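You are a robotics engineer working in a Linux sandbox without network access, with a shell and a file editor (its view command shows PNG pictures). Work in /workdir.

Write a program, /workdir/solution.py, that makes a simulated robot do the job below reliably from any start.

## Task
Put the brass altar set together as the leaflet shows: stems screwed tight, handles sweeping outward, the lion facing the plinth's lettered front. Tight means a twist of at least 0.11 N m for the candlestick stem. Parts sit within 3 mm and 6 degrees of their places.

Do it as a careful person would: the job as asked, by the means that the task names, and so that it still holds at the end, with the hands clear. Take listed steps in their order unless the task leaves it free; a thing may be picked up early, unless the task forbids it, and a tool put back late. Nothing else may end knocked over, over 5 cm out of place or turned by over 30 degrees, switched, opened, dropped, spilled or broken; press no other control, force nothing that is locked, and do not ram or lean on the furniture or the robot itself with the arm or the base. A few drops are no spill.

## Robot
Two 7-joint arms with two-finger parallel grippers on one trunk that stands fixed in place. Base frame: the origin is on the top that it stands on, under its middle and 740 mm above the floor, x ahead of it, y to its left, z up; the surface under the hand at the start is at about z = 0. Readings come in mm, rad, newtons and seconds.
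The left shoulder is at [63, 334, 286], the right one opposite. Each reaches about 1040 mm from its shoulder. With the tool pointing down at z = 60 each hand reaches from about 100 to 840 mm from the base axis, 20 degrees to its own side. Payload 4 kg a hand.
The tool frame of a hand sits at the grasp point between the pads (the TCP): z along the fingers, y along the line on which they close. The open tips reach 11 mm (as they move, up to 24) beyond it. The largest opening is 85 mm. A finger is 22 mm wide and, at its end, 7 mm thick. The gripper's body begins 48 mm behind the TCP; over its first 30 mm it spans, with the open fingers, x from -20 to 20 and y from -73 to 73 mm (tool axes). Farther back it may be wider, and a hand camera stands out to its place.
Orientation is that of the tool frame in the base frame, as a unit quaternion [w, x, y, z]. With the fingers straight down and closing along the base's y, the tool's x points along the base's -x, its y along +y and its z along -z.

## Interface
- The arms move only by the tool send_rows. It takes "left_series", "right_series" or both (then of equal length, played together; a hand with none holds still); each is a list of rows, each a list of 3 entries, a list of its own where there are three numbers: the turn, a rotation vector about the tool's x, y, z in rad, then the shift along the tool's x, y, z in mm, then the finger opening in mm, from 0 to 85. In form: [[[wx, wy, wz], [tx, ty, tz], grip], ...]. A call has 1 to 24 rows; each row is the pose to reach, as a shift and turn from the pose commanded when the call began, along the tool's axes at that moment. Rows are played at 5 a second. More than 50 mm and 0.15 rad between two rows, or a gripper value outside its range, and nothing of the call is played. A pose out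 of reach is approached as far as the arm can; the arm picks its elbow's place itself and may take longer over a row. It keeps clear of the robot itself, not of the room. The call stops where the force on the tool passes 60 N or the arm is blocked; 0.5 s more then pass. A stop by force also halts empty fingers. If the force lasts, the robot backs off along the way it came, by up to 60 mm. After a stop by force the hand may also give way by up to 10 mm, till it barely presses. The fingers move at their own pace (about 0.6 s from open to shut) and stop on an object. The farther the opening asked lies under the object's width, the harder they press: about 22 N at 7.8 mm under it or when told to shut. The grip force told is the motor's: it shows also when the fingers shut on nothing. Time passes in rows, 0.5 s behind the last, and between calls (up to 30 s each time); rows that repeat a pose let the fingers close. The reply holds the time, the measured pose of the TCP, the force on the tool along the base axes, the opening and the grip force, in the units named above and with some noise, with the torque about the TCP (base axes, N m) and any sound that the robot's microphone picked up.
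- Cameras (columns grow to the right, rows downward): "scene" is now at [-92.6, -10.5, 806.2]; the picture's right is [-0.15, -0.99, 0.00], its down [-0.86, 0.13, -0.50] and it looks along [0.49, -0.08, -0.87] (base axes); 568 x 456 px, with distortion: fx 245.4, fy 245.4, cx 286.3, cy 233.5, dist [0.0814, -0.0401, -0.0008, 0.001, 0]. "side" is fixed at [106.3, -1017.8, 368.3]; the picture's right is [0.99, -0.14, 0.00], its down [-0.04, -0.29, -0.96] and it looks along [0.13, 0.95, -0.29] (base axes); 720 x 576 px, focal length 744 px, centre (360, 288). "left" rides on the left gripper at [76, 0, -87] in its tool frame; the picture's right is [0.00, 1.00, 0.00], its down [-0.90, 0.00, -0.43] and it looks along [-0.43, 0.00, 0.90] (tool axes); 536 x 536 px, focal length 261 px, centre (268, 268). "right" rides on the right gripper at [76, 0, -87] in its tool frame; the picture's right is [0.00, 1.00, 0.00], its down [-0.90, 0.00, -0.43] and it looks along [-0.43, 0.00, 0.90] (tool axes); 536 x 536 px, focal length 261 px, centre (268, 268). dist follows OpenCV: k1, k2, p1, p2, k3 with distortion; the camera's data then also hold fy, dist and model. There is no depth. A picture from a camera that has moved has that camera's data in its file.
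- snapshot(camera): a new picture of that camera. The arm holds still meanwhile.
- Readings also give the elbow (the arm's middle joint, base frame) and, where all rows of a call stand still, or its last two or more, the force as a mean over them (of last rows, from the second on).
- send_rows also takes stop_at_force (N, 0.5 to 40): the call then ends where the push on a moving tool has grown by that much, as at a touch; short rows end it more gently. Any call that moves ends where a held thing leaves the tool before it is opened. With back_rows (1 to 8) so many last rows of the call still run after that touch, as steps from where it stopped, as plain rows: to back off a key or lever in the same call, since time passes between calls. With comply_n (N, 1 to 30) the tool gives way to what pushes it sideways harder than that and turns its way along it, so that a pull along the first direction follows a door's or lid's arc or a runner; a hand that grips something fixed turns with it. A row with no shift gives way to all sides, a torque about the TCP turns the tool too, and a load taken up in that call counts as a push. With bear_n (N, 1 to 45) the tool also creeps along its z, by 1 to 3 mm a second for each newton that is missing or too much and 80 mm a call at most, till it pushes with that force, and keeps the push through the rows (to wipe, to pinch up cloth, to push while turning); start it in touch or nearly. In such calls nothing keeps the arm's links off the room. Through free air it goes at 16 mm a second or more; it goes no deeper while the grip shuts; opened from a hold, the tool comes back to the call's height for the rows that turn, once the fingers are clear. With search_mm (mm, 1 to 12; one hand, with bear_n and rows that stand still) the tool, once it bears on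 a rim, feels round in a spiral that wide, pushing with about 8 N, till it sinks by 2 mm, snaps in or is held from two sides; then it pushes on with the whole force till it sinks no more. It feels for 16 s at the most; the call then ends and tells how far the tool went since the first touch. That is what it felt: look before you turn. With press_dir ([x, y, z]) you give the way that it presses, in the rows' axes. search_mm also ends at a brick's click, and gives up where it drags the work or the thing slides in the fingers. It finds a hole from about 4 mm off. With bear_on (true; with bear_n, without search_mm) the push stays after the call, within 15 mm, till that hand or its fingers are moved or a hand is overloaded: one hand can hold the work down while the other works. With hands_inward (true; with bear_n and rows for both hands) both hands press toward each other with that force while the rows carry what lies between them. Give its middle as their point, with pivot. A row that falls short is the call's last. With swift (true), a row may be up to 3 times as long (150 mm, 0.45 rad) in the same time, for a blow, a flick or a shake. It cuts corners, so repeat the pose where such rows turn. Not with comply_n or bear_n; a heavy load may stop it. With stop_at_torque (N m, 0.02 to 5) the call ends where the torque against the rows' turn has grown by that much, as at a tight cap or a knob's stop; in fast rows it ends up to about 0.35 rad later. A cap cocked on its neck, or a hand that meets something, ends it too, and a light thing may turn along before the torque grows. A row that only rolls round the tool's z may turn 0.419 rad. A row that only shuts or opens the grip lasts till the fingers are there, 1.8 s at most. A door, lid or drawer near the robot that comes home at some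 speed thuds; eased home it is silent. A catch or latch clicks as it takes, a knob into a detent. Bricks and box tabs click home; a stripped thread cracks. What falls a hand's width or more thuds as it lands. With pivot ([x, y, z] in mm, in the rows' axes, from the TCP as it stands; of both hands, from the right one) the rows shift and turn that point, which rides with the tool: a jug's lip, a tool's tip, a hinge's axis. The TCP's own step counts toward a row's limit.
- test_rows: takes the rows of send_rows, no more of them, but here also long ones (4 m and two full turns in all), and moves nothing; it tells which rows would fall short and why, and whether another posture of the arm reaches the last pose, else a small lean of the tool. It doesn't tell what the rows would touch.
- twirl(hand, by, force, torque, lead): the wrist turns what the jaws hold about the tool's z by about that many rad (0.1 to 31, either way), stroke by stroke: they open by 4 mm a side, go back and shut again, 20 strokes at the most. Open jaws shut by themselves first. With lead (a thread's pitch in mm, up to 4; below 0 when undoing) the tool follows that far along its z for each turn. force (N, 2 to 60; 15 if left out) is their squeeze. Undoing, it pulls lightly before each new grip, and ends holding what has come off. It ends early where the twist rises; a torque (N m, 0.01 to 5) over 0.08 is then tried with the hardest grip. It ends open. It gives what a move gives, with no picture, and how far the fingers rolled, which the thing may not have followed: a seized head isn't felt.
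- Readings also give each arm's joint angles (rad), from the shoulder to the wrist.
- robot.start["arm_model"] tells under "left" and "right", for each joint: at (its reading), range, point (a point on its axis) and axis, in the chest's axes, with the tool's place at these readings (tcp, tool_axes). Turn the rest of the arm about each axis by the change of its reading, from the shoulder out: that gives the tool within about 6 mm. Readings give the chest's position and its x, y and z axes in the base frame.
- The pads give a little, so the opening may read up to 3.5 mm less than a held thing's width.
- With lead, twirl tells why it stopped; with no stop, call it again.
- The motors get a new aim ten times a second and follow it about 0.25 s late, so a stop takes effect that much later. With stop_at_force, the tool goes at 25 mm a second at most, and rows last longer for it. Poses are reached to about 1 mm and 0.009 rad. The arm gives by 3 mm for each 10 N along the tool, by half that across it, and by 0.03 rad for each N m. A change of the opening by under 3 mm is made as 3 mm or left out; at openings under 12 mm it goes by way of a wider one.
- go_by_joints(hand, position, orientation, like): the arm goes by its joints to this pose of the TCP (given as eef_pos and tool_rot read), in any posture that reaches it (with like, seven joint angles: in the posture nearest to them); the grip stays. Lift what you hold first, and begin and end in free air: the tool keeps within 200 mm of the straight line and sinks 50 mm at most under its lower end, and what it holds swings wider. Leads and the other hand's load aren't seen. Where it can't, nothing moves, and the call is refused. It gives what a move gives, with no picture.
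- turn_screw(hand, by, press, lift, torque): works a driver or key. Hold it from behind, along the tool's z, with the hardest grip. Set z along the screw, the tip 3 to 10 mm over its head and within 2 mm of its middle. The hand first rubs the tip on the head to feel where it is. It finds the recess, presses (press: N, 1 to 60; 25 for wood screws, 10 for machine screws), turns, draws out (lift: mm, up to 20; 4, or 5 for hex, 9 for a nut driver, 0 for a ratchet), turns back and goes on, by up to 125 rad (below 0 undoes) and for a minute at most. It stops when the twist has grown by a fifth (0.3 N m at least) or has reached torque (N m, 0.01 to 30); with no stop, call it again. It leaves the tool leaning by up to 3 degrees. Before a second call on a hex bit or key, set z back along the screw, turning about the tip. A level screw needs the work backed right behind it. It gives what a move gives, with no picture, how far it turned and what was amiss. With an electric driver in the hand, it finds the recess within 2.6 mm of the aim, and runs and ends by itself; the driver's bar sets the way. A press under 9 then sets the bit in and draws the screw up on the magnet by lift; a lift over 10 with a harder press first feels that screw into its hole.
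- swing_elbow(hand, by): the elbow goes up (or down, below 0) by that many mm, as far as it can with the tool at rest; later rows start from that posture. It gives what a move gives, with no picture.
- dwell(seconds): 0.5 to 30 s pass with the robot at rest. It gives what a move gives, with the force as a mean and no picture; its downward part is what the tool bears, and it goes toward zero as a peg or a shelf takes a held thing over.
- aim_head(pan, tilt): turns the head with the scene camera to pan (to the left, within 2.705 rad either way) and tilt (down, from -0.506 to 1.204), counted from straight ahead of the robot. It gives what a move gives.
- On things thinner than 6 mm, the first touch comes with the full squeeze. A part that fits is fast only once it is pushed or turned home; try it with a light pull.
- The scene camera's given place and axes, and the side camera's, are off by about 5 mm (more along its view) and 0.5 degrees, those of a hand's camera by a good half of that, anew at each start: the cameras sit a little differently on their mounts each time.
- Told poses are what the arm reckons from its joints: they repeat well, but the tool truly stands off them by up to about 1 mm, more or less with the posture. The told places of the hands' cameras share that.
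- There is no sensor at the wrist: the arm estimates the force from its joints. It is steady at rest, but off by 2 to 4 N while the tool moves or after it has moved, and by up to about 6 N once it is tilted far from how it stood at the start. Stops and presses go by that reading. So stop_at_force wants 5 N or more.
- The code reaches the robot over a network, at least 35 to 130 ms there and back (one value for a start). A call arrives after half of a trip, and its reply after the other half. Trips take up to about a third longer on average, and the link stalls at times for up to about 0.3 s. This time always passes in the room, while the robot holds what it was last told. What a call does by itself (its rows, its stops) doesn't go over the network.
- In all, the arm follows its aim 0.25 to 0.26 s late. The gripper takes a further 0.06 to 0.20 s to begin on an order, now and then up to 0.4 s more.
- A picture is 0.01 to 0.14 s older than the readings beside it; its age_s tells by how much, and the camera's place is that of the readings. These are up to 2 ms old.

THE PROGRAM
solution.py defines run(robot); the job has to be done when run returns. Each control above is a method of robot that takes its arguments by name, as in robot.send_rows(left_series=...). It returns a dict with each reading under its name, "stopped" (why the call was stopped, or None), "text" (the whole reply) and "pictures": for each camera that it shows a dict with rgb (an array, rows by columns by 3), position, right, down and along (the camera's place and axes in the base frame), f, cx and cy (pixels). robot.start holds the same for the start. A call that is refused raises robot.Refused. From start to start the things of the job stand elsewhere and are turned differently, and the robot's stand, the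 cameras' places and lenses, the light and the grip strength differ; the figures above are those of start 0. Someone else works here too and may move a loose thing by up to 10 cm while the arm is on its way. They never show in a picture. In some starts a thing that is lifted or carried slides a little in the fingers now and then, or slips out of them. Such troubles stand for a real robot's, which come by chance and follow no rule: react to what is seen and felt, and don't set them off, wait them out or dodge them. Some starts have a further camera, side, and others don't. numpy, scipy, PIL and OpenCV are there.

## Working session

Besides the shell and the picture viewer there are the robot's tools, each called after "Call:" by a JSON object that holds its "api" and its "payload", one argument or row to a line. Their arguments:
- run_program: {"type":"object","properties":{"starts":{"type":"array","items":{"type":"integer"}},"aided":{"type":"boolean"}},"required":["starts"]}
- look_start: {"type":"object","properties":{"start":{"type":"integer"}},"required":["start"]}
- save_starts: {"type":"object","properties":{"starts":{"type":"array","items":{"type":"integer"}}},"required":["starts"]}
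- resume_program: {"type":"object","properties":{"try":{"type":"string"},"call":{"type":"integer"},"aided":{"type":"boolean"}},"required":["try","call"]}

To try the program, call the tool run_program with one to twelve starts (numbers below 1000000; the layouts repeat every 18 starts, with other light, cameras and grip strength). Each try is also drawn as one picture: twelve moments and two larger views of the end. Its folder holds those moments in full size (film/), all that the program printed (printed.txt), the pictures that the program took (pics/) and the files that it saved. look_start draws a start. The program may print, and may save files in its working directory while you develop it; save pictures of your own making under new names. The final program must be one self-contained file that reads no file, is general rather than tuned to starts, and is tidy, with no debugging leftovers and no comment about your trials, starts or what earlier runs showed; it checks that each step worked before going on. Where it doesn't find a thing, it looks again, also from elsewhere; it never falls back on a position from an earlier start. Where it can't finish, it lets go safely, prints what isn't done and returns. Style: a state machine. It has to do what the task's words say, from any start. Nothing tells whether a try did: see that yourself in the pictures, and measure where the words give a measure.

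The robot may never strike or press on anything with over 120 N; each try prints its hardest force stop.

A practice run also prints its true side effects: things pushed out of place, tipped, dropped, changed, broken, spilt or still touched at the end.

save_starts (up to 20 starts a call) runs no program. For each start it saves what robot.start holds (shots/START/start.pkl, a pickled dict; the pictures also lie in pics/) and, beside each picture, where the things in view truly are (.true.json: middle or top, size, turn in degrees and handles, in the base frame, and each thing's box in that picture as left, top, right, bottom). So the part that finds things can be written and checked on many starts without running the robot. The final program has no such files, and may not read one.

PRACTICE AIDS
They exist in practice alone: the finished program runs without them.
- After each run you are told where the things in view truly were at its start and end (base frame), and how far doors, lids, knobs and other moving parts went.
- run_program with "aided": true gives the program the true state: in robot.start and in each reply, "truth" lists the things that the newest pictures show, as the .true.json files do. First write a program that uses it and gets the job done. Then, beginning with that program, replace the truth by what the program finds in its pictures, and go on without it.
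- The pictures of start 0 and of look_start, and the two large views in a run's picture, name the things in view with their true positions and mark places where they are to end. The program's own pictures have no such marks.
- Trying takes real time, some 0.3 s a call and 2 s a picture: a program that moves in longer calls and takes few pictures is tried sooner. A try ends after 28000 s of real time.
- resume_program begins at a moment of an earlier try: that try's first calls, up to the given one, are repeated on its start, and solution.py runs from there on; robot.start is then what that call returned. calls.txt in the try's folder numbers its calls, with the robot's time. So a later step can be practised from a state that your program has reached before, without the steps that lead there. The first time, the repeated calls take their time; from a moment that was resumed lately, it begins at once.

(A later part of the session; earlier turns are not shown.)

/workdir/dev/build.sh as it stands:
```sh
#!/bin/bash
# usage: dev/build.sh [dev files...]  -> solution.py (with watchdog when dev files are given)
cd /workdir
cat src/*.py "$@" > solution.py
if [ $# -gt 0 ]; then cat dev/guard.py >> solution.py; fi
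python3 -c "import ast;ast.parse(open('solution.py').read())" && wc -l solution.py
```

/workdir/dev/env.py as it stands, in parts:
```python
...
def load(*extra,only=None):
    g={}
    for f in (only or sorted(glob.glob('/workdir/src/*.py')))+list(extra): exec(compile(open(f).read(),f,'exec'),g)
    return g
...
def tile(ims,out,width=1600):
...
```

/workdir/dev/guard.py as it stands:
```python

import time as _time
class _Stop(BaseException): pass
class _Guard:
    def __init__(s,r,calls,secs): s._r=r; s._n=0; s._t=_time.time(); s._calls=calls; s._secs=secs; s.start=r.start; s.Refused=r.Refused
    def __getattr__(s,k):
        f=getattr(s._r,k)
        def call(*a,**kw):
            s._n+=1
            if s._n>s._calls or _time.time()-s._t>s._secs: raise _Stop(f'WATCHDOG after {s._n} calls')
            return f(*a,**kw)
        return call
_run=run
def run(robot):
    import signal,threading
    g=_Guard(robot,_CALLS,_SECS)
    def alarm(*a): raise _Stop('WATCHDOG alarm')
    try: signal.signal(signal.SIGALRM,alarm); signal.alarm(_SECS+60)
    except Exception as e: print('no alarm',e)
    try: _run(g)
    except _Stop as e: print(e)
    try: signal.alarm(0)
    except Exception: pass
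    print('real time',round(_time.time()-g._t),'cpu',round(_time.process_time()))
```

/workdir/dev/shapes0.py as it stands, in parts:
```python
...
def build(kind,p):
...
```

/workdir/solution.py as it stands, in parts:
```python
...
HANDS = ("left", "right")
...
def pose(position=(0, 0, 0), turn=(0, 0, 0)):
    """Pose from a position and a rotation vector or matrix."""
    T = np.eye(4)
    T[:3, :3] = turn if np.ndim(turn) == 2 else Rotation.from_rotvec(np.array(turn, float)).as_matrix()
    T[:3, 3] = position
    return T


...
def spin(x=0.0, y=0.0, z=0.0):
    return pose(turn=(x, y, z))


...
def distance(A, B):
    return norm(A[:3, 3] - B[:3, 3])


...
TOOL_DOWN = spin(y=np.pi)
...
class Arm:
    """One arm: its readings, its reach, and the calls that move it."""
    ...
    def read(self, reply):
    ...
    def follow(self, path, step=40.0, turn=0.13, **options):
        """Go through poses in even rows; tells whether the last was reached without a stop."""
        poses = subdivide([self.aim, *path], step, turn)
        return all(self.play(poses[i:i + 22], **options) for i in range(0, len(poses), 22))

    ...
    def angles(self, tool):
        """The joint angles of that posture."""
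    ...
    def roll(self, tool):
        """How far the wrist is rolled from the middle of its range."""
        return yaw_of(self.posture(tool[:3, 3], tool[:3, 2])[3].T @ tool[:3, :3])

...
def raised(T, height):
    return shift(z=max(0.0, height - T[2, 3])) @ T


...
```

```bash
cd /workdir && python3 - <<'E'
import pickle,cv2,numpy as np
from dev.env import tile
d=pickle.load(open('runs/007_start8/survey.pkl','rb'))
tile([np.ascontiguousarray(v['pic']['rgb'][:,:,::-1]) for v in d['views']],'v/s.png',1700)
for t in d['truth']: print({k:t[k] for k in t if k!='box'})
E
```

```text
{'name': 'altar plinth', 'centre': [379.0, -105.0, 31.0], 'size': [300.0, 110.0, 61.0], 'yaw': 90.0, 'tilt': 0, 'foot_top_z': [0.0, 61.0]}
{'name': 'brass urn', 'centre': [153.0, -125.0, 51.0], 'size': [118.0, 84.0, 102.0], 'yaw': -10.0, 'tilt': 0, 'foot_top_z': [0.0, 102.0]}
{'name': 'urn handle', 'centre': [230.0, -451.0, 45.0], 'size': [34.0, 12.0, 72.0], 'yaw': -55.0, 'tilt': 0, 'foot_top_z': [9.0, 81.0]}
{'name': 'urn handle', 'centre': [267.0, -505.0, 45.0], 'size': [34.0, 12.0, 72.0], 'yaw': -55.0, 'tilt': 0, 'foot_top_z': [9.0, 81.0]}
{'name': 'lion lid', 'centre': [485.0, -224.0, 32.0], 'size': [53.0, 53.0, 63.0], 'yaw': -88.0, 'tilt': 0, 'foot_top_z': [0.0, 63.0]}
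{'name': 'drip pan', 'centre': [268.0, -43.0, 7.0], 'size': [54.0, 54.0, 13.0], 'yaw': 77.0, 'tilt': 0, 'foot_top_z': [0.0, 13.0]}
{'name': 'candle socket', 'centre': [310.0, 350.0, 16.0], 'size': [24.0, 24.0, 31.0], 'yaw': 172.0, 'tilt': 0, 'foot_top_z': [0.0, 31.0]}
{'name': 'drip pan', 'centre': [245.0, 47.0, 7.0], 'size': [54.0, 54.0, 13.0], 'yaw': 161.0, 'tilt': 0, 'foot_top_z': [0.0, 13.0]}
{'name': 'candle socket', 'centre': [336.0, 261.0, 16.0], 'size': [24.0, 24.0, 31.0], 'yaw': -151.0, 'tilt': 0, 'foot_top_z': [0.0, 31.0]}
{'name': 'candlestick stem', 'centre': [277.0, 175.0, 14.0], 'size': [28.0, 28.0, 90.0], 'yaw': -149.0, 'tilt': 91, 'foot_top_z': [-1.0, 28.0]}
{'name': 'candlestick stem', 'centre': [366.0, -404.0, 14.0], 'size': [28.0, 28.0, 90.0], 'yaw': 178.0, 'tilt': 91, 'foot_top_z': [-1.0, 28.0]}
{'name': 'gift box leaflet', 'centre': [551.0, -480.0, 133.0], 'size': [420.0, 193.0, 265.0], 'yaw': 90.0, 'tilt': 0, 'foot_top_z': [0.0, 265.0]}
{'name': 'red gift box right lid wing', 'centre': [595.0, -6.0, 2.0], 'handles': [[582.0, 12.0, 2.0]], 'moves': 'turns', 'axis': [1.0, 0.0, 0.0], 'pivot': [597.0, -23.0, 2.0], 'now': 0.0, 'shut_open': [90.0, 0.0]}
{'name': 'altar set leaflet', 'centre': [538.0, 279.0, 133.0], 'size': [420.0, 193.0, 265.0], 'yaw': -89.0, 'tilt': 0, 'foot_top_z': [0.0, 265.0]}
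{'name': 'red gift box lid flap', 'centre': [530.0, -100.0, 2.0], 'handles': [[516.0, -100.0, 2.0]], 'moves': 'turns', 'axis': [0.0, 1.0, 0.0], 'pivot': [551.0, -100.0, 2.0], 'now': -0.0, 'shut_open': [90.0, 0.0]}
{'name': 'red gift box left lid wing', 'centre': [595.0, -195.0, 2.0], 'handles': [[582.0, -212.0, 2.0]], 'moves': 'turns', 'axis': [-1.0, 0.0, 0.0], 'pivot': [597.0, -177.0, 2.0], 'now': 0.0, 'shut_open': [90.0, 0.0]}
{'name': 'handle stand', 'centre': [249.0, -478.0, 10.0], 'size': [120.0, 45.0, 20.0], 'yaw': -55.0, 'tilt': 0, 'foot_top_z': [0.0, 20.0]}
{'name': 'red gift box lid', 'centre': [597.0, -100.0, 2.0], 'moves': 'turns', 'axis': [0.0, 1.0, 0.0], 'pivot': [644.0, -100.0, 2.0], 'now': -0.0, 'shut_open': [90.0, 0.0]}
```

View /workdir/v/s.png

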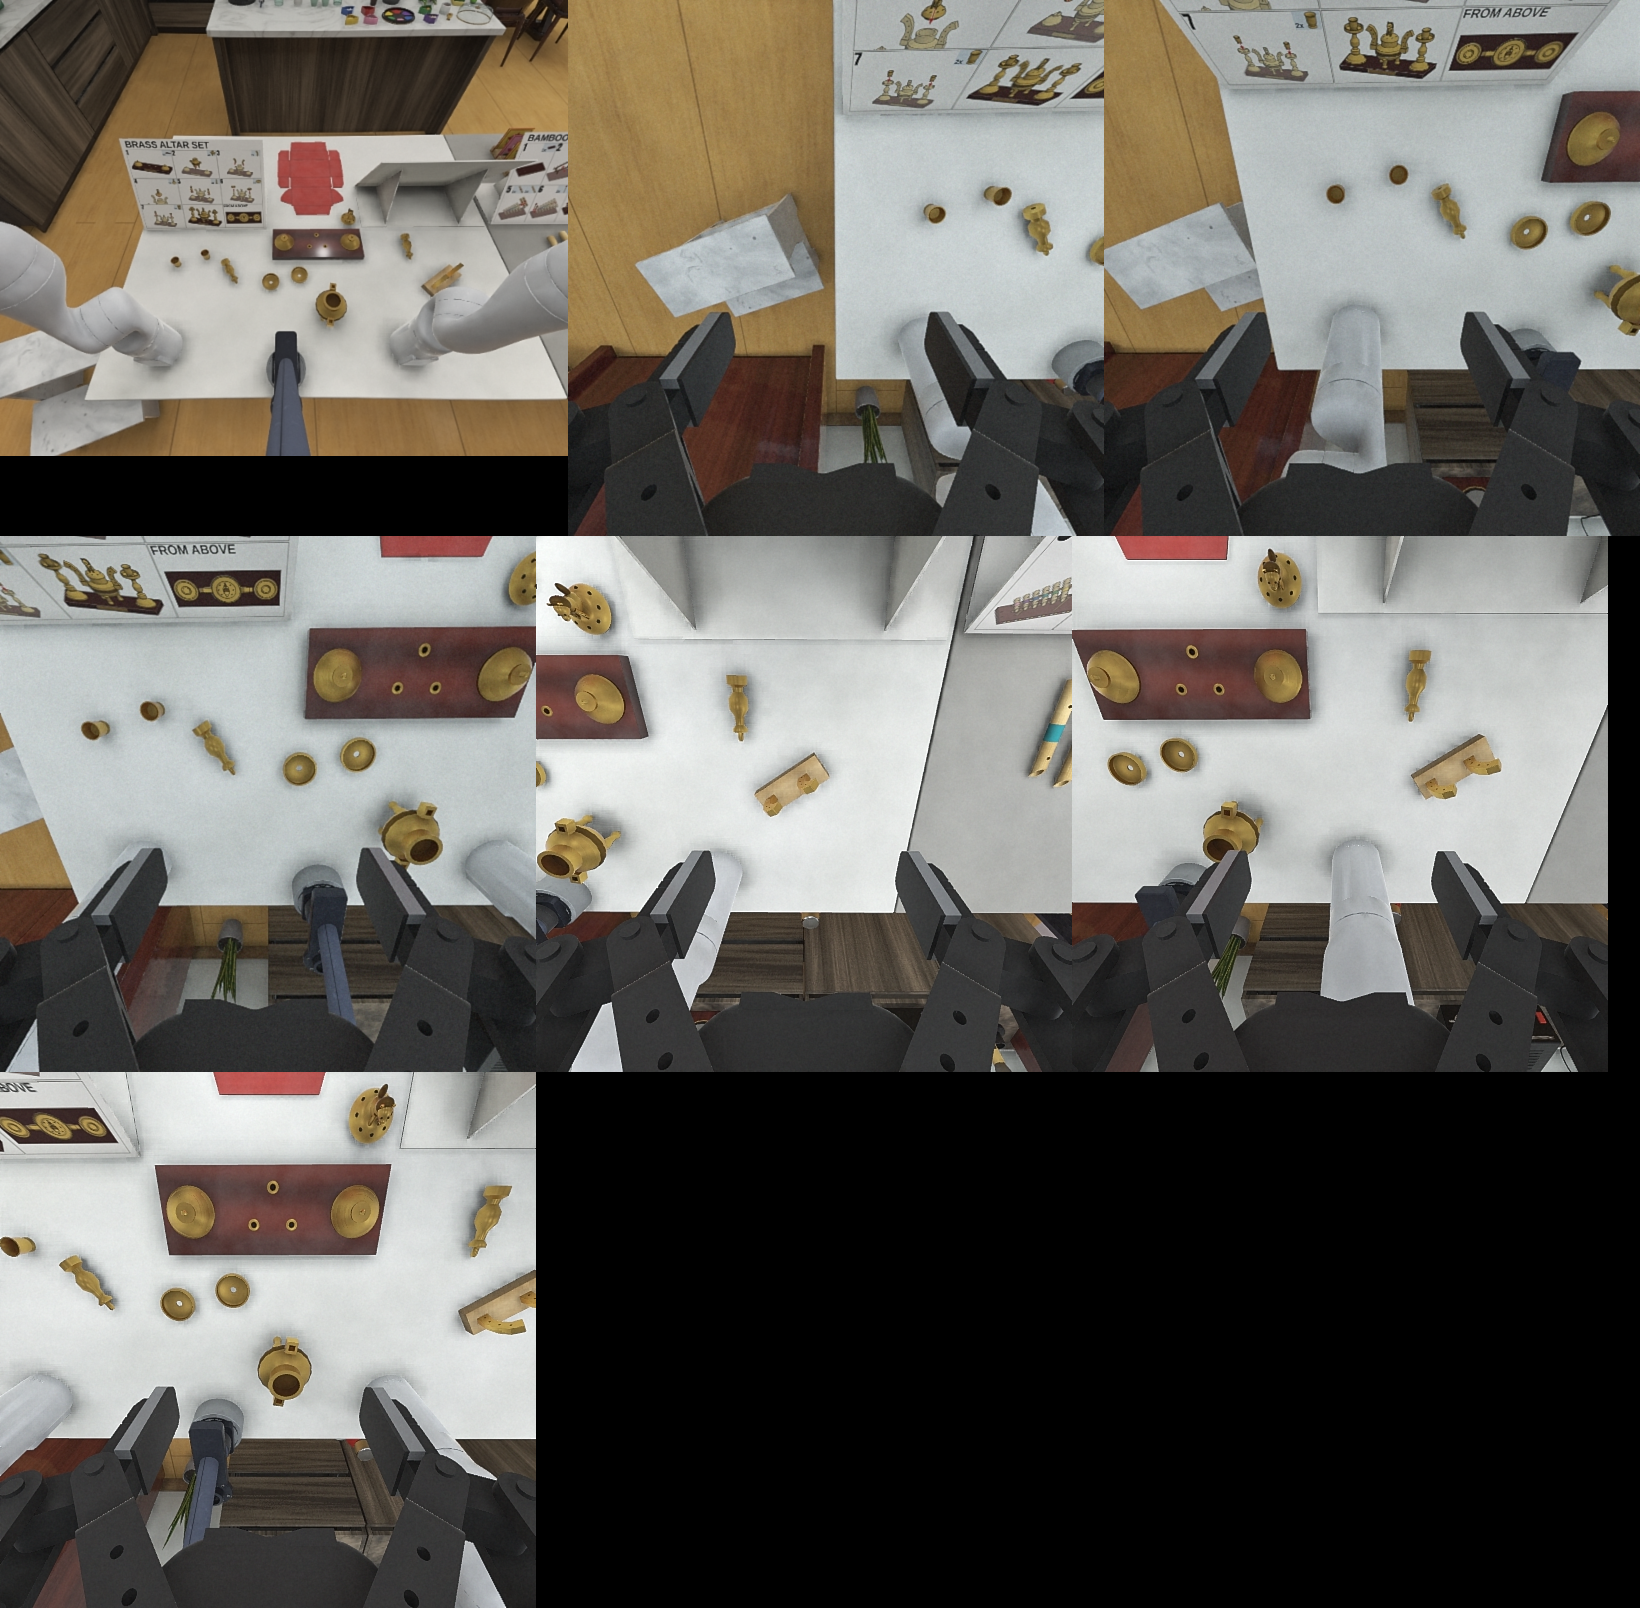

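```bash
cd /workdir
cat > dev/x2.py <<'E'

_CALLS,_SECS=80,200
import pickle
def upright(x,y,z,yaw): return pose((x,y,z),(0,0,yaw))@TOOL_DOWN
def run(robot):
    arms=[Arm(robot,n) for n in HANDS]
    truth={t['name']+str(t.get('centre')):t for t in robot.start.get('truth',[])}
    out=[]
    def go(arm,goal):
        r=robot.go_by_joints(hand=arm.name,position=goal[:3,3].tolist(),orientation=np.roll(Rotation.from_matrix(goal[:3,:3]).as_quat(),1).tolist(),like=[float(a) for a in arm.angles(goal)])
        arm.read(r); arm.aim=goal
        if distance(arm.tool,goal)>2 or r['stopped']: print('OFF',arm.name,r['text'])
    def snap(name,arm=None):
        r=robot.snapshot(camera=name)
        for t in r.get('truth',[]): truth[t['name']+str(t.get('centre'))]=t
        out.append(dict(name=name,pic=r['pictures'][name],tool=None if arm is None else arm.tool,width=None if arm is None else arm.width))
    def park(arm): go(arm,upright(130,arm.side*700,400,np.pi+arm.side*1.2))
    for arm in arms: arm.follow([raised(arm.aim,335)])
    for arm in arms: park(arm)
    robot.aim_head(pan=0.0,tilt=1.0); snap('scene')
    for arm in arms:
        for x,y in ((320,520),(330,310),(310,100)):
            go(arm,upright(x,arm.side*y,335,np.pi)@spin(y=0.2)); snap(arm.name,arm)
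        park(arm)
    pickle.dump(dict(views=out,truth=list(truth.values())),open('survey.pkl','wb'))
E
python3 - <<'E'
from dev.env import *
g=load();np=g['np']
T=g['pose']((0,0,0),(0,0,np.pi))@g['TOOL_DOWN']@g['spin'](y=0.2)
print(T[:3,2],(T@g['CAMERA'])[:3,2:])
E
dev/build.sh dev/x2.py
```

```text
[ 1.98669331e-01 -2.43299760e-17 -9.80066578e-01] [[-2.42063997e-01  5.75345820e+01]
 [ 2.96442899e-17 -7.04595417e-15]
 [-9.70261321e-01  1.00228249e+02]]
820 solution.py
```

Call:
{"api": "run_program", "payload": {
  "starts": [0,1,2,3,4,5,6,7,8,9,10,11],
  "aided": true
}}

```text
start 0: the program ran to its end; ended at 50 s after 20 calls; force stops 0; side effects: none; picture: runs/009_start0/film.png
truly, at the start (base frame, mm): altar plinth middle [359.0, -72.0, 31.0], turned -99.0 degrees; brass urn middle [384.0, -323.0, 51.0], turned 82.0 degrees; urn handle middle [201.0, -356.0, 45.0], turned -85.0 degrees; urn handle middle [207.0, -421.0, 45.0], turned -85.0 degrees; lion lid middle [251.0, -515.0, 32.0], turned -164.0 degrees; drip pan middle [114.0, 21.0, 7.0], turned -19.0 degrees; candle socket middle [213.0, 2.0, 16.0], turned -122.0 degrees; drip pan middle [281.0, 387.0, 7.0], turned -90.0 degrees; candle socket middle [218.0, 107.0, 16.0], turned -123.0 degrees; candlestick stem middle [333.0, 225.0, 14.0], turned -103.0 degrees; candlestick stem middle [275.0, -390.0, 45.0], turned -127.0 degrees; gift box leaflet middle [551.0, -430.0, 133.0], turned 90.0 degrees; red gift box lid flap middle [530.0, -50.0, 2.0], turned to -0.0 degrees (shut 90.0, open 0.0); red gift box lid middle [597.0, -50.0, 2.0], turned to -0.0 degrees (shut 90.0, open 0.0); red gift box right lid wing middle [595.0, 44.0, 2.0], turned to 0.0 degrees (shut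 90.0, open 0.0); red gift box left lid wing middle [595.0, -145.0, 2.0], turned to 0.0 degrees (shut 90.0, open 0.0)
truly, at the end (base frame, mm): altar plinth middle [359.0, -72.0, 31.0], turned -99.0 degrees; brass urn middle [384.0, -323.0, 51.0], turned 82.0 degrees; urn handle middle [201.0, -356.0, 45.0], turned -85.0 degrees; urn handle middle [207.0, -421.0, 45.0], turned -85.0 degrees; lion lid middle [251.0, -515.0, 32.0], turned -164.0 degrees; drip pan middle [114.0, 21.0, 7.0], turned -19.0 degrees; candle socket middle [213.0, 2.0, 16.0], turned -122.0 degrees; drip pan middle [281.0, 387.0, 7.0], turned -90.0 degrees; candle socket middle [218.0, 107.0, 16.0], turned -123.0 degrees; candlestick stem middle [333.0, 225.0, 14.0], turned -103.0 degrees; candlestick stem middle [275.0, -390.0, 45.0], turned -127.0 degrees
truly, parts that move: red gift box lid flap turns from 90 (shut) to 0 (open) degrees: -0 at the start, -0 to -0 on the way, -0 at the end; red gift box lid turns from 90 (shut) to 0 (open) degrees: -0 at the start, -0 to -0 on the way, -0 at the end; red gift box right lid wing turns from 90 (shut) to 0 (open) degrees: 0 at the start, 0 to 0 on the way, 0 at the end; red gift box left lid wing turns from 90 (shut) to 0 (open) degrees: 0 at the start, 0 to 0 on the way, 0 at the end
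real time 34 cpu 1

start 1: the program ran to its end; ended at 50 s after 20 calls; force stops 0; side effects: none; picture: runs/009_start1/film.png
truly, at the start (base frame, mm): altar plinth middle [368.0, 109.0, 31.0], turned -90.0 degrees; brass urn middle [369.0, -136.0, 51.0], turned -72.0 degrees; urn handle middle [300.0, -263.0, 45.0], turned -73.0 degrees; urn handle middle [319.0, -325.0, 45.0], turned -73.0 degrees; lion lid middle [263.0, -57.0, 32.0], turned -178.0 degrees; drip pan middle [201.0, 64.0, 7.0], turned 33.0 degrees; candle socket middle [267.0, 236.0, 16.0], turned 77.0 degrees; drip pan middle [273.0, 592.0, 7.0], turned -147.0 degrees; candle socket middle [272.0, 326.0, 16.0], turned -45.0 degrees; candlestick stem middle [274.0, 402.0, 14.0], turned -27.0 degrees; candlestick stem middle [386.0, -275.0, 45.0], turned -67.0 degrees; red gift box right lid wing middle [595.0, 194.0, 2.0], turned to 0.0 degrees (shut 90.0, open 0.0); red gift box lid flap middle [530.0, 100.0, 2.0], turned to -0.0 degrees (shut 90.0, open 0.0); altar set leaflet middle [576.0, 477.0, 133.0], turned -81.0 degrees; red gift box lid middle [597.0, 100.0, 2.0], turned to -0.0 degrees (shut 90.0, open 0.0); red gift box right back ear middle [670.0, 207.0, 2.0], turned to 0.0 degrees (shut 90.0, open 0.0)
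truly, at the end (base frame, mm): altar plinth middle [368.0, 109.0, 31.0], turned -90.0 degrees; brass urn middle [369.0, -136.0, 51.0], turned -72.0 degrees; urn handle middle [300.0, -263.0, 45.0], turned -73.0 degrees; urn handle middle [319.0, -325.0, 45.0], turned -73.0 degrees; lion lid middle [263.0, -57.0, 32.0], turned -178.0 degrees; drip pan middle [201.0, 64.0, 7.0], turned 33.0 degrees; candle socket middle [267.0, 236.0, 16.0], turned 77.0 degrees; drip pan middle [273.0, 592.0, 7.0], turned -147.0 degrees; candle socket middle [272.0, 326.0, 16.0], turned -45.0 degrees; candlestick stem middle [274.0, 402.0, 14.0], turned -27.0 degrees; candlestick stem middle [386.0, -275.0, 45.0], turned -67.0 degrees; pink banded bamboo tube middle [320.0, -775.0, 9.0], turned -90.0 degrees; teal banded bamboo tube middle [335.0, -679.0, 9.0], turned -90.0 degrees; orange banded bamboo tube middle [335.0, -727.0, 9.0], turned -90.0 degrees
truly, parts that move: red gift box right lid wing turns from 90 (shut) to 0 (open) degrees: 0 at the start, 0 to 0 on the way, 0 at the end; red gift box lid flap turns from 90 (shut) to 0 (open) degrees: -0 at the start, -0 to -0 on the way, -0 at the end; red gift box lid turns from 90 (shut) to 0 (open) degrees: -0 at the start, -0 to -0 on the way, -0 at the end; red gift box right back ear turns from 90 (shut) to 0 (open) degrees: 0 at the start, 0 to 0 on the way, 0 at the end; red gift box left lid wing turns from 90 (shut) to 0 (open) degrees: 0 at the start, 0 to 0 on the way, 0 at the end; red gift box left back ear turns from 90 (shut) to 0 (open) degrees: 0 at the start, 0 to 0 on the way, 0 at the end
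real time 32 cpu 0

start 2: the program ran to its end; ended at 51 s after 20 calls; force stops 0; side effects: none; picture: runs/009_start2/film.png
truly, at the start (base frame, mm): altar plinth middle [373.0, 111.0, 31.0], turned 96.0 degrees; brass urn middle [379.0, -145.0, 51.0], turned -70.0 degrees; urn handle middle [251.0, -94.0, 45.0], turned -76.0 degrees; urn handle middle [267.0, -157.0, 45.0], turned -76.0 degrees; lion lid middle [195.0, 60.0, 32.0], turned -110.0 degrees; drip pan middle [422.0, 388.0, 7.0], turned -176.0 degrees; candle socket middle [342.0, 302.0, 16.0], turned 22.0 degrees; drip pan middle [243.0, 541.0, 7.0], turned 173.0 degrees; candle socket middle [287.0, 463.0, 16.0], turned 166.0 degrees; candlestick stem middle [197.0, 287.0, 45.0], turned -74.0 degrees; candlestick stem middle [347.0, -264.0, 45.0], turned -72.0 degrees; altar set leaflet middle [576.0, 464.0, 133.0], turned -89.0 degrees; handle stand middle [259.0, -126.0, 10.0], turned -76.0 degrees; red gift box lid flap middle [530.0, 100.0, 2.0], turned to -0.0 degrees (shut 90.0, open 0.0); red gift box left lid wing middle [595.0, 6.0, 2.0], turned to 0.0 degrees (shut 90.0, open 0.0); gift box leaflet middle [551.0, -280.0, 133.0], turned 90.0 degrees
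truly, at the end (base frame, mm): altar plinth middle [373.0, 111.0, 31.0], turned 96.0 degrees; brass urn middle [379.0, -145.0, 51.0], turned -70.0 degrees; urn handle middle [251.0, -94.0, 45.0], turned -76.0 degrees; urn handle middle [267.0, -157.0, 45.0], turned -76.0 degrees; lion lid middle [195.0, 60.0, 32.0], turned -110.0 degrees; drip pan middle [422.0, 388.0, 7.0], turned -176.0 degrees; candle socket middle [342.0, 302.0, 16.0], turned 22.0 degrees; drip pan middle [243.0, 541.0, 7.0], turned 173.0 degrees; candle socket middle [287.0, 463.0, 16.0], turned 166.0 degrees; candlestick stem middle [197.0, 287.0, 45.0], turned -74.0 degrees; candlestick stem middle [347.0, -264.0, 45.0], turned -72.0 degrees; pink banded bamboo tube middle [320.0, -775.0, 9.0], turned -90.0 degrees; teal banded bamboo tube middle [335.0, -679.0, 9.0], turned -90.0 degrees; orange banded bamboo tube middle [335.0, -727.0, 9.0], turned -90.0 degrees
truly, parts that move: red gift box lid flap turns from 90 (shut) to 0 (open) degrees: -0 at the start, -0 to -0 on the way, -0 at the end; red gift box left lid wing turns from 90 (shut) to 0 (open) degrees: 0 at the start, 0 to 0 on the way, 0 at the end; red gift box lid turns from 90 (shut) to 0 (open) degrees: -0 at the start, -0 to -0 on the way, -0 at the end; red gift box right lid wing turns from 90 (shut) to 0 (open) degrees: 0 at the start, 0 to 0 on the way, 0 at the end
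real time 34 cpu 1

start 3: the program ran to its end; ended at 51 s after 20 calls; force stops 0; side effects: none; picture: runs/009_start3/film.png
truly, at the start (base frame, mm): altar plinth middle [310.0, -50.0, 31.0], turned -90.0 degrees; brass urn middle [325.0, -300.0, 51.0], turned -70.0 degrees; urn handle middle [199.0, -373.0, 45.0], turned -84.0 degrees; urn handle middle [206.0, -438.0, 45.0], turned -84.0 degrees; lion lid middle [188.0, -173.0, 32.0], turned -25.0 degrees; drip pan middle [342.0, 191.0, 7.0], turned -105.0 degrees; candle socket middle [194.0, -99.0, 16.0], turned -128.0 degrees; drip pan middle [192.0, 161.0, 7.0], turned 99.0 degrees; candle socket middle [231.0, 375.0, 16.0], turned 111.0 degrees; candlestick stem middle [108.0, 202.0, 14.0], turned 123.0 degrees; candlestick stem middle [316.0, -410.0, 45.0], turned -79.0 degrees; gift box leaflet middle [501.0, -430.0, 133.0], turned 90.0 degrees; red gift box lid flap middle [480.0, -50.0, 2.0], turned to -0.0 degrees (shut 90.0, open 0.0); red gift box lid middle [547.0, -50.0, 2.0], turned to -0.0 degrees (shut 90.0, open 0.0); red gift box right lid wing middle [545.0, 44.0, 2.0], turned to 0.0 degrees (shut 90.0, open 0.0); xylophone leaflet middle [509.0, -870.0, 133.0], turned -90.0 degrees
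truly, at the end (base frame, mm): altar plinth middle [310.0, -50.0, 31.0], turned -90.0 degrees; brass urn middle [325.0, -300.0, 51.0], turned -70.0 degrees; urn handle middle [199.0, -373.0, 45.0], turned -84.0 degrees; urn handle middle [206.0, -438.0, 45.0], turned -84.0 degrees; lion lid middle [188.0, -173.0, 32.0], turned -25.0 degrees; drip pan middle [342.0, 191.0, 7.0], turned -105.0 degrees; candle socket middle [194.0, -99.0, 16.0], turned -128.0 degrees; drip pan middle [192.0, 161.0, 7.0], turned 99.0 degrees; candle socket middle [231.0, 375.0, 16.0], turned 111.0 degrees; candlestick stem middle [108.0, 202.0, 14.0], turned 123.0 degrees; candlestick stem middle [316.0, -410.0, 45.0], turned -79.0 degrees; teal banded bamboo tube middle [285.0, -829.0, 9.0], turned -90.0 degrees
truly, parts that move: red gift box lid flap turns from 90 (shut) to 0 (open) degrees: -0 at the start, -0 to -0 on the way, -0 at the end; red gift box lid turns from 90 (shut) to 0 (open) degrees: -0 at the start, -0 to -0 on the way, -0 at the end; red gift box right lid wing turns from 90 (shut) to 0 (open) degrees: 0 at the start, 0 to 0 on the way, 0 at the end; red gift box left lid wing turns from 90 (shut) to 0 (open) degrees: 0 at the start, 0 to 0 on the way, 0 at the end
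real time 32 cpu 1

start 4: the program ran to its end; ended at 51 s after 20 calls; force stops 0; side effects: none; picture: runs/009_start4/film.png
truly, at the start (base frame, mm): altar plinth middle [349.0, -58.0, 31.0], turned -96.0 degrees; brass urn middle [185.0, -140.0, 51.0], turned -180.0 degrees; urn handle middle [260.0, -339.0, 45.0], turned -110.0 degrees; urn handle middle [238.0, -400.0, 45.0], turned -110.0 degrees; lion lid middle [296.0, -512.0, 32.0], turned 37.0 degrees; drip pan middle [390.0, 183.0, 7.0], turned -68.0 degrees; candle socket middle [482.0, 61.0, 16.0], turned 22.0 degrees; drip pan middle [135.0, 22.0, 7.0], turned 81.0 degrees; candle socket middle [327.0, 216.0, 16.0], turned 178.0 degrees; candlestick stem middle [203.0, 124.0, 14.0], turned 55.0 degrees; candlestick stem middle [355.0, -316.0, 45.0], turned -58.0 degrees; gift box leaflet middle [551.0, -430.0, 133.0], turned 90.0 degrees; handle stand middle [249.0, -370.0, 10.0], turned -110.0 degrees; red gift box lid flap middle [530.0, -50.0, 2.0], turned to -0.0 degrees (shut 90.0, open 0.0); red gift box lid middle [597.0, -50.0, 2.0], turned to -0.0 degrees (shut 90.0, open 0.0); red gift box right lid wing middle [595.0, 44.0, 2.0], turned to 0.0 degrees (shut 90.0, open 0.0)
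truly, at the end (base frame, mm): altar plinth middle [349.0, -58.0, 31.0], turned -96.0 degrees; brass urn middle [185.0, -140.0, 51.0], turned -180.0 degrees; urn handle middle [260.0, -339.0, 45.0], turned -110.0 degrees; urn handle middle [238.0, -400.0, 45.0], turned -110.0 degrees; lion lid middle [296.0, -512.0, 32.0], turned 37.0 degrees; drip pan middle [390.0, 183.0, 7.0], turned -68.0 degrees; candle socket middle [482.0, 61.0, 16.0], turned 22.0 degrees; drip pan middle [135.0, 22.0, 7.0], turned 81.0 degrees; candle socket middle [327.0, 216.0, 16.0], turned 178.0 degrees; candlestick stem middle [203.0, 124.0, 14.0], turned 55.0 degrees; candlestick stem middle [355.0, -316.0, 45.0], turned -58.0 degrees
truly, parts that move: red gift box lid flap turns from 90 (shut) to 0 (open) degrees: -0 at the start, -0 to -0 on the way, -0 at the end; red gift box lid turns from 90 (shut) to 0 (open) degrees: -0 at the start, -0 to -0 on the way, -0 at the end; red gift box right lid wing turns from 90 (shut) to 0 (open) degrees: 0 at the start, 0 to 0 on the way, 0 at the end; red gift box left lid wing turns from 90 (shut) to 0 (open) degrees: 0 at the start, 0 to 0 on the way, 0 at the end
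real time 36 cpu 1

start 5: the program ran to its end; ended at 50 s after 20 calls; force stops 0; side effects: none; picture: runs/009_start5/film.png
truly, at the start (base frame, mm): altar plinth middle [368.0, -60.0, 31.0], turned -90.0 degrees; brass urn middle [370.0, -311.0, 51.0], turned -70.0 degrees; urn handle middle [226.0, -347.0, 45.0], turned -90.0 degrees; urn handle middle [226.0, -412.0, 45.0], turned -90.0 degrees; lion lid middle [135.0, -60.0, 32.0], turned 94.0 degrees; drip pan middle [318.0, 151.0, 7.0], turned 16.0 degrees; candle socket middle [266.0, -7.0, 16.0], turned 108.0 degrees; drip pan middle [168.0, 19.0, 7.0], turned -160.0 degrees; candle socket middle [140.0, 276.0, 16.0], turned -62.0 degrees; candlestick stem middle [353.0, 228.0, 14.0], turned -176.0 degrees; candlestick stem middle [363.0, -427.0, 45.0], turned -104.0 degrees; gift box leaflet middle [551.0, -430.0, 133.0], turned 90.0 degrees; red gift box right lid wing middle [595.0, 44.0, 2.0], turned to 0.0 degrees (shut 90.0, open 0.0); red gift box lid flap middle [530.0, -50.0, 2.0], turned to -0.0 degrees (shut 90.0, open 0.0); altar set leaflet middle [585.0, 317.0, 133.0], turned -92.0 degrees; red gift box right back ear middle [670.0, 57.0, 2.0], turned to 0.0 degrees (shut 90.0, open 0.0)
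truly, at the end (base frame, mm): altar plinth middle [368.0, -60.0, 31.0], turned -90.0 degrees; brass urn middle [370.0, -311.0, 51.0], turned -70.0 degrees; urn handle middle [226.0, -347.0, 45.0], turned -90.0 degrees; urn handle middle [226.0, -412.0, 45.0], turned -90.0 degrees; lion lid middle [135.0, -60.0, 32.0], turned 94.0 degrees; drip pan middle [318.0, 151.0, 7.0], turned 16.0 degrees; candle socket middle [266.0, -7.0, 16.0], turned 108.0 degrees; drip pan middle [168.0, 19.0, 7.0], turned -160.0 degrees; candle socket middle [140.0, 276.0, 16.0], turned -62.0 degrees; candlestick stem middle [353.0, 228.0, 14.0], turned -176.0 degrees; candlestick stem middle [363.0, -427.0, 45.0], turned -104.0 degrees
truly, parts that move: red gift box right lid wing turns from 90 (shut) to 0 (open) degrees: 0 at the start, 0 to 0 on the way, 0 at the end; red gift box lid flap turns from 90 (shut) to 0 (open) degrees: -0 at the start, -0 to -0 on the way, -0 at the end; red gift box right back ear turns from 90 (shut) to 0 (open) degrees: 0 at the start, 0 to 0 on the way, 0 at the end; red gift box left lid wing turns from 90 (shut) to 0 (open) degrees: 0 at the start, 0 to 0 on the way, 0 at the end; red gift box lid turns from 90 (shut) to 0 (open) degrees: -0 at the start, -0 to -0 on the way, -0 at the end
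real time 34 cpu 1

start 6: the program ran to its end; ended at 51 s after 20 calls; force stops 0; side effects: none; picture: runs/009_start6/film.png
truly, at the start (base frame, mm): altar plinth middle [319.0, -10.0, 31.0], turned 6.0 degrees; brass urn middle [320.0, -200.0, 51.0], turned -81.0 degrees; urn handle middle [164.0, -335.0, 45.0], turned -85.0 degrees; urn handle middle [169.0, -400.0, 45.0], turned -85.0 degrees; lion lid middle [266.0, -509.0, 32.0], turned -46.0 degrees; drip pan middle [314.0, 152.0, 7.0], turned -13.0 degrees; candle socket middle [288.0, 352.0, 16.0], turned 71.0 degrees; drip pan middle [178.0, 159.0, 7.0], turned -36.0 degrees; candle socket middle [438.0, 127.0, 16.0], turned -75.0 degrees; candlestick stem middle [351.0, 270.0, 14.0], turned -115.0 degrees; candlestick stem middle [319.0, -367.0, 14.0], turned -128.0 degrees; gift box leaflet middle [551.0, -380.0, 133.0], turned 90.0 degrees; red gift box lid flap middle [530.0, 0.0, 2.0], turned to -0.0 degrees (shut 90.0, open 0.0); red gift box lid middle [597.0, 0.0, 2.0], turned to -0.0 degrees (shut 90.0, open 0.0); red gift box right lid wing middle [595.0, 94.0, 2.0], turned to 0.0 degrees (shut 90.0, open 0.0); red gift box back wall middle [669.0, 0.0, 2.0], turned to -0.0 degrees (shut 90.0, open 0.0)
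truly, at the end (base frame, mm): altar plinth middle [319.0, -10.0, 31.0], turned 6.0 degrees; brass urn middle [320.0, -200.0, 51.0], turned -81.0 degrees; urn handle middle [164.0, -335.0, 45.0], turned -85.0 degrees; urn handle middle [169.0, -400.0, 45.0], turned -85.0 degrees; lion lid middle [266.0, -509.0, 32.0], turned -46.0 degrees; drip pan middle [314.0, 152.0, 7.0], turned -13.0 degrees; candle socket middle [288.0, 352.0, 16.0], turned 71.0 degrees; drip pan middle [178.0, 159.0, 7.0], turned -36.0 degrees; candle socket middle [438.0, 127.0, 16.0], turned -75.0 degrees; candlestick stem middle [351.0, 270.0, 14.0], turned -115.0 degrees; candlestick stem middle [319.0, -367.0, 14.0], turned -128.0 degrees
truly, parts that move: red gift box lid flap turns from 90 (shut) to 0 (open) degrees: -0 at the start, -0 to -0 on the way, -0 at the end; red gift box lid turns from 90 (shut) to 0 (open) degrees: -0 at the start, -0 to -0 on the way, -0 at the end; red gift box right lid wing turns from 90 (shut) to 0 (open) degrees: 0 at the start, 0 to 0 on the way, 0 at the end; red gift box back wall turns from 90 (shut) to 0 (open) degrees: -0 at the start, -0 to -0 on the way, -0 at the end; red gift box left lid wing turns from 90 (shut) to 0 (open) degrees: 0 at the start, 0 to 0 on the way, 0 at the end
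real time 35 cpu 1

start 7: the program ran to its end; ended at 51 s after 20 calls; force stops 0; side effects: none; picture: runs/009_start7/film.png
truly, at the start (base frame, mm): altar plinth middle [360.0, -50.0, 31.0], turned -90.0 degrees; brass urn middle [356.0, -304.0, 51.0], turned 96.0 degrees; urn handle middle [240.0, -412.0, 45.0], turned -92.0 degrees; urn handle middle [238.0, -477.0, 45.0], turned -92.0 degrees; lion lid middle [225.0, -131.0, 32.0], turned -35.0 degrees; drip pan middle [209.0, 326.0, 7.0], turned 164.0 degrees; candle socket middle [148.0, 97.0, 16.0], turned -87.0 degrees; drip pan middle [371.0, 210.0, 7.0], turned 77.0 degrees; candle socket middle [252.0, -1.0, 16.0], turned -140.0 degrees; candlestick stem middle [223.0, 113.0, 14.0], turned -91.0 degrees; candlestick stem middle [368.0, -424.0, 14.0], turned -137.0 degrees; gift box leaflet middle [551.0, -430.0, 133.0], turned 90.0 degrees; red gift box lid flap middle [530.0, -50.0, 2.0], turned to -0.0 degrees (shut 90.0, open 0.0); red gift box lid middle [597.0, -50.0, 2.0], turned to -0.0 degrees (shut 90.0, open 0.0); red gift box right lid wing middle [595.0, 44.0, 2.0], turned to 0.0 degrees (shut 90.0, open 0.0); red gift box left lid wing middle [595.0, -145.0, 2.0], turned to 0.0 degrees (shut 90.0, open 0.0)
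truly, at the end (base frame, mm): altar plinth middle [360.0, -50.0, 31.0], turned -90.0 degrees; brass urn middle [356.0, -304.0, 51.0], turned 96.0 degrees; urn handle middle [240.0, -412.0, 45.0], turned -92.0 degrees; urn handle middle [238.0, -477.0, 45.0], turned -92.0 degrees; lion lid middle [225.0, -131.0, 32.0], turned -35.0 degrees; drip pan middle [209.0, 326.0, 7.0], turned 164.0 degrees; candle socket middle [148.0, 97.0, 16.0], turned -87.0 degrees; drip pan middle [371.0, 210.0, 7.0], turned 77.0 degrees; candle socket middle [252.0, -1.0, 16.0], turned -140.0 degrees; candlestick stem middle [223.0, 113.0, 14.0], turned -91.0 degrees; candlestick stem middle [368.0, -424.0, 14.0], turned -137.0 degrees
truly, parts that move: red gift box lid flap turns from 90 (shut) to 0 (open) degrees: -0 at the start, -0 to -0 on the way, -0 at the end; red gift box lid turns from 90 (shut) to 0 (open) degrees: -0 at the start, -0 to -0 on the way, -0 at the end; red gift box right lid wing turns from 90 (shut) to 0 (open) degrees: 0 at the start, 0 to 0 on the way, 0 at the end; red gift box left lid wing turns from 90 (shut) to 0 (open) degrees: 0 at the start, 0 to 0 on the way, 0 at the end
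real time 34 cpu 1

start 8: the program ran to its end; ended at 49 s after 20 calls; force stops 0; side effects: none; picture: runs/009_start8/film.png
truly, at the start (base frame, mm): altar plinth middle [379.0, -105.0, 31.0], turned 90.0 degrees; brass urn middle [153.0, -125.0, 51.0], turned -10.0 degrees; urn handle middle [230.0, -451.0, 45.0], turned -55.0 degrees; urn handle middle [267.0, -505.0, 45.0], turned -55.0 degrees; lion lid middle [485.0, -224.0, 32.0], turned -88.0 degrees; drip pan middle [268.0, -43.0, 7.0], turned 77.0 degrees; candle socket middle [310.0, 350.0, 16.0], turned 172.0 degrees; drip pan middle [245.0, 47.0, 7.0], turned 161.0 degrees; candle socket middle [336.0, 261.0, 16.0], turned -151.0 degrees; candlestick stem middle [277.0, 175.0, 14.0], turned -149.0 degrees; candlestick stem middle [366.0, -404.0, 14.0], turned 178.0 degrees; gift box leaflet middle [551.0, -480.0, 133.0], turned 90.0 degrees; red gift box right lid wing middle [595.0, -6.0, 2.0], turned to 0.0 degrees (shut 90.0, open 0.0); altar set leaflet middle [538.0, 279.0, 133.0], turned -89.0 degrees; red gift box lid flap middle [530.0, -100.0, 2.0], turned to -0.0 degrees (shut 90.0, open 0.0); red gift box left lid wing middle [595.0, -195.0, 2.0], turned to 0.0 degrees (shut 90.0, open 0.0)
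truly, at the end (base frame, mm): altar plinth middle [379.0, -105.0, 31.0], turned 90.0 degrees; brass urn middle [153.0, -125.0, 51.0], turned -10.0 degrees; urn handle middle [230.0, -451.0, 45.0], turned -55.0 degrees; urn handle middle [267.0, -505.0, 45.0], turned -55.0 degrees; lion lid middle [485.0, -224.0, 32.0], turned -88.0 degrees; drip pan middle [268.0, -43.0, 7.0], turned 77.0 degrees; candle socket middle [310.0, 350.0, 16.0], turned 172.0 degrees; drip pan middle [245.0, 47.0, 7.0], turned 161.0 degrees; candle socket middle [336.0, 261.0, 16.0], turned -151.0 degrees; candlestick stem middle [277.0, 175.0, 14.0], turned -149.0 degrees; candlestick stem middle [366.0, -404.0, 14.0], turned 178.0 degrees
truly, parts that move: red gift box right lid wing turns from 90 (shut) to 0 (open) degrees: 0 at the start, 0 to 0 on the way, 0 at the end; red gift box lid flap turns from 90 (shut) to 0 (open) degrees: -0 at the start, -0 to -0 on the way, -0 at the end; red gift box left lid wing turns from 90 (shut) to 0 (open) degrees: 0 at the start, 0 to 0 on the way, 0 at the end; red gift box left back ear turns from 90 (shut) to 0 (open) degrees: 0 at the start, 0 to 0 on the way, 0 at the end; red gift box lid turns from 90 (shut) to 0 (open) degrees: -0 at the start, -0 to -0 on the way, -0 at the end
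real time 32 cpu 1

start 9: the program ran to its end; ended at 48 s after 20 calls; force stops 0; side effects: none; picture: runs/009_start9/film.png
truly, at the start (base frame, mm): altar plinth middle [351.0, -11.0, 31.0], turned -91.0 degrees; brass urn middle [360.0, -262.0, 51.0], turned 77.0 degrees; urn handle middle [187.0, -339.0, 45.0], turned -63.0 degrees; urn handle middle [216.0, -397.0, 45.0], turned -63.0 degrees; lion lid middle [181.0, 12.0, 32.0], turned -110.0 degrees; drip pan middle [484.0, 112.0, 7.0], turned 180.0 degrees; candle socket middle [191.0, 273.0, 16.0], turned -62.0 degrees; drip pan middle [205.0, 99.0, 7.0], turned 107.0 degrees; candle socket middle [210.0, 379.0, 16.0], turned -96.0 degrees; candlestick stem middle [320.0, 241.0, 14.0], turned -89.0 degrees; candlestick stem middle [367.0, -405.0, 14.0], turned 114.0 degrees; gift box leaflet middle [551.0, -380.0, 133.0], turned 90.0 degrees; red gift box left lid wing middle [595.0, -95.0, 2.0], turned to 0.0 degrees (shut 90.0, open 0.0); red gift box right lid wing middle [595.0, 94.0, 2.0], turned to 0.0 degrees (shut 90.0, open 0.0); red gift box lid flap middle [530.0, 0.0, 2.0], turned to -0.0 degrees (shut 90.0, open 0.0); altar set leaflet middle [587.0, 370.0, 133.0], turned -92.0 degrees
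truly, at the end (base frame, mm): altar plinth middle [351.0, -11.0, 31.0], turned -91.0 degrees; brass urn middle [360.0, -262.0, 51.0], turned 77.0 degrees; urn handle middle [187.0, -339.0, 45.0], turned -63.0 degrees; urn handle middle [216.0, -397.0, 45.0], turned -63.0 degrees; lion lid middle [181.0, 12.0, 32.0], turned -110.0 degrees; drip pan middle [484.0, 112.0, 7.0], turned 180.0 degrees; candle socket middle [191.0, 273.0, 16.0], turned -62.0 degrees; drip pan middle [205.0, 99.0, 7.0], turned 107.0 degrees; candle socket middle [210.0, 379.0, 16.0], turned -96.0 degrees; candlestick stem middle [320.0, 241.0, 14.0], turned -89.0 degrees; candlestick stem middle [367.0, -405.0, 14.0], turned 114.0 degrees
truly, parts that move: red gift box left lid wing turns from 90 (shut) to 0 (open) degrees: 0 at the start, 0 to 0 on the way, 0 at the end; red gift box right lid wing turns from 90 (shut) to 0 (open) degrees: 0 at the start, 0 to 0 on the way, 0 at the end; red gift box lid flap turns from 90 (shut) to 0 (open) degrees: -0 at the start, -0 to -0 on the way, -0 at the end; red gift box lid turns from 90 (shut) to 0 (open) degrees: -0 at the start, -0 to -0 on the way, -0 at the end; red gift box left back ear turns from 90 (shut) to 0 (open) degrees: 0 at the start, 0 to 0 on the way, 0 at the end
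real time 31 cpu 1

start 10: the program ran to its end; ended at 49 s after 20 calls; force stops 0; side effects: none; picture: runs/009_start10/film.png
truly, at the start (base frame, mm): altar plinth middle [360.0, -100.0, 31.0], turned -90.0 degrees; brass urn middle [375.0, -563.0, 51.0], turned -3.0 degrees; urn handle middle [219.0, -363.0, 45.0], turned -106.0 degrees; urn handle middle [201.0, -426.0, 45.0], turned -106.0 degrees; lion lid middle [196.0, -82.0, 32.0], turned -21.0 degrees; drip pan middle [320.0, 112.0, 7.0], turned -37.0 degrees; candle socket middle [462.0, -70.0, 16.0], turned -174.0 degrees; drip pan middle [288.0, 366.0, 7.0], turned -157.0 degrees; candle socket middle [156.0, 264.0, 16.0], turned -115.0 degrees; candlestick stem middle [198.0, 52.0, 14.0], turned -124.0 degrees; candlestick stem middle [311.0, -336.0, 14.0], turned 128.0 degrees; gift box leaflet middle [551.0, -480.0, 133.0], turned 90.0 degrees; red gift box right lid wing middle [595.0, -6.0, 2.0], turned to 0.0 degrees (shut 90.0, open 0.0); red gift box lid flap middle [530.0, -100.0, 2.0], turned to -0.0 degrees (shut 90.0, open 0.0); red gift box right back ear middle [670.0, 7.0, 2.0], turned to 0.0 degrees (shut 90.0, open 0.0); red gift box lid middle [597.0, -100.0, 2.0], turned to -0.0 degrees (shut 90.0, open 0.0)
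truly, at the end (base frame, mm): altar plinth middle [360.0, -100.0, 31.0], turned -90.0 degrees; brass urn middle [375.0, -563.0, 51.0], turned -3.0 degrees; urn handle middle [219.0, -363.0, 45.0], turned -106.0 degrees; urn handle middle [201.0, -426.0, 45.0], turned -106.0 degrees; lion lid middle [196.0, -82.0, 32.0], turned -21.0 degrees; drip pan middle [320.0, 112.0, 7.0], turned -37.0 degrees; candle socket middle [462.0, -70.0, 16.0], turned -174.0 degrees; drip pan middle [288.0, 366.0, 7.0], turned -157.0 degrees; candle socket middle [156.0, 264.0, 16.0], turned -115.0 degrees; candlestick stem middle [198.0, 52.0, 14.0], turned -124.0 degrees; candlestick stem middle [311.0, -336.0, 14.0], turned 128.0 degrees
truly, parts that move: red gift box right lid wing turns from 90 (shut) to 0 (open) degrees: 0 at the start, 0 to 0 on the way, 0 at the end; red gift box lid flap turns from 90 (shut) to 0 (open) degrees: -0 at the start, -0 to -0 on the way, -0 at the end; red gift box right back ear turns from 90 (shut) to 0 (open) degrees: 0 at the start, 0 to 0 on the way, 0 at the end; red gift box lid turns from 90 (shut) to 0 (open) degrees: -0 at the start, -0 to -0 on the way, -0 at the end; red gift box left lid wing turns from 90 (shut) to 0 (open) degrees: 0 at the start, 0 to 0 on the way, 0 at the end
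real time 33 cpu 1

start 11: the program ran to its end; ended at 49 s after 20 calls; force stops 0; side effects: none; picture: runs/009_start11/film.png
truly, at the start (base frame, mm): altar plinth middle [343.0, 206.0, 31.0], turned -85.0 degrees; brass urn middle [370.0, -36.0, 51.0], turned -76.0 degrees; urn handle middle [189.0, -1.0, 45.0], turned -127.0 degrees; urn handle middle [151.0, -53.0, 45.0], turned -127.0 degrees; lion lid middle [116.0, -160.0, 32.0], turned -60.0 degrees; drip pan middle [192.0, 150.0, 7.0], turned -110.0 degrees; candle socket middle [135.0, 266.0, 16.0], turned 172.0 degrees; drip pan middle [253.0, 523.0, 7.0], turned 143.0 degrees; candle socket middle [410.0, 427.0, 16.0], turned 142.0 degrees; candlestick stem middle [338.0, 476.0, 14.0], turned -76.0 degrees; candlestick stem middle [359.0, -197.0, 14.0], turned -162.0 degrees; gift box leaflet middle [551.0, -180.0, 133.0], turned 90.0 degrees; handle stand middle [170.0, -27.0, 10.0], turned -127.0 degrees; red gift box left lid wing middle [595.0, 105.0, 2.0], turned to 0.0 degrees (shut 90.0, open 0.0); red gift box lid flap middle [530.0, 200.0, 2.0], turned to -0.0 degrees (shut 90.0, open 0.0); altar set leaflet middle [576.0, 578.0, 133.0], turned -94.0 degrees
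truly, at the end (base frame, mm): altar plinth middle [343.0, 206.0, 31.0], turned -85.0 degrees; brass urn middle [370.0, -36.0, 51.0], turned -76.0 degrees; urn handle middle [189.0, -1.0, 45.0], turned -127.0 degrees; urn handle middle [151.0, -53.0, 45.0], turned -127.0 degrees; lion lid middle [116.0, -160.0, 32.0], turned -60.0 degrees; drip pan middle [192.0, 150.0, 7.0], turned -110.0 degrees; candle socket middle [135.0, 266.0, 16.0], turned 172.0 degrees; drip pan middle [253.0, 523.0, 7.0], turned 143.0 degrees; candle socket middle [410.0, 427.0, 16.0], turned 142.0 degrees; candlestick stem middle [338.0, 476.0, 14.0], turned -76.0 degrees; candlestick stem middle [359.0, -197.0, 14.0], turned -162.0 degrees; pink banded bamboo tube middle [320.0, -675.0, 9.0], turned -90.0 degrees; red banded bamboo tube middle [335.0, -723.0, 9.0], turned -90.0 degrees; orange banded bamboo tube middle [335.0, -627.0, 9.0], turned -90.0 degrees
truly, parts that move: red gift box left lid wing turns from 90 (shut) to 0 (open) degrees: 0 at the start, 0 to 0 on the way, 0 at the end; red gift box lid flap turns from 90 (shut) to 0 (open) degrees: -0 at the start, -0 to -0 on the way, -0 at the end; red gift box right lid wing turns from 90 (shut) to 0 (open) degrees: 0 at the start, 0 to 0 on the way, 0 at the end; red gift box lid turns from 90 (shut) to 0 (open) degrees: -0 at the start, -0 to -0 on the way, -0 at the end
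real time 32 cpu 1
```

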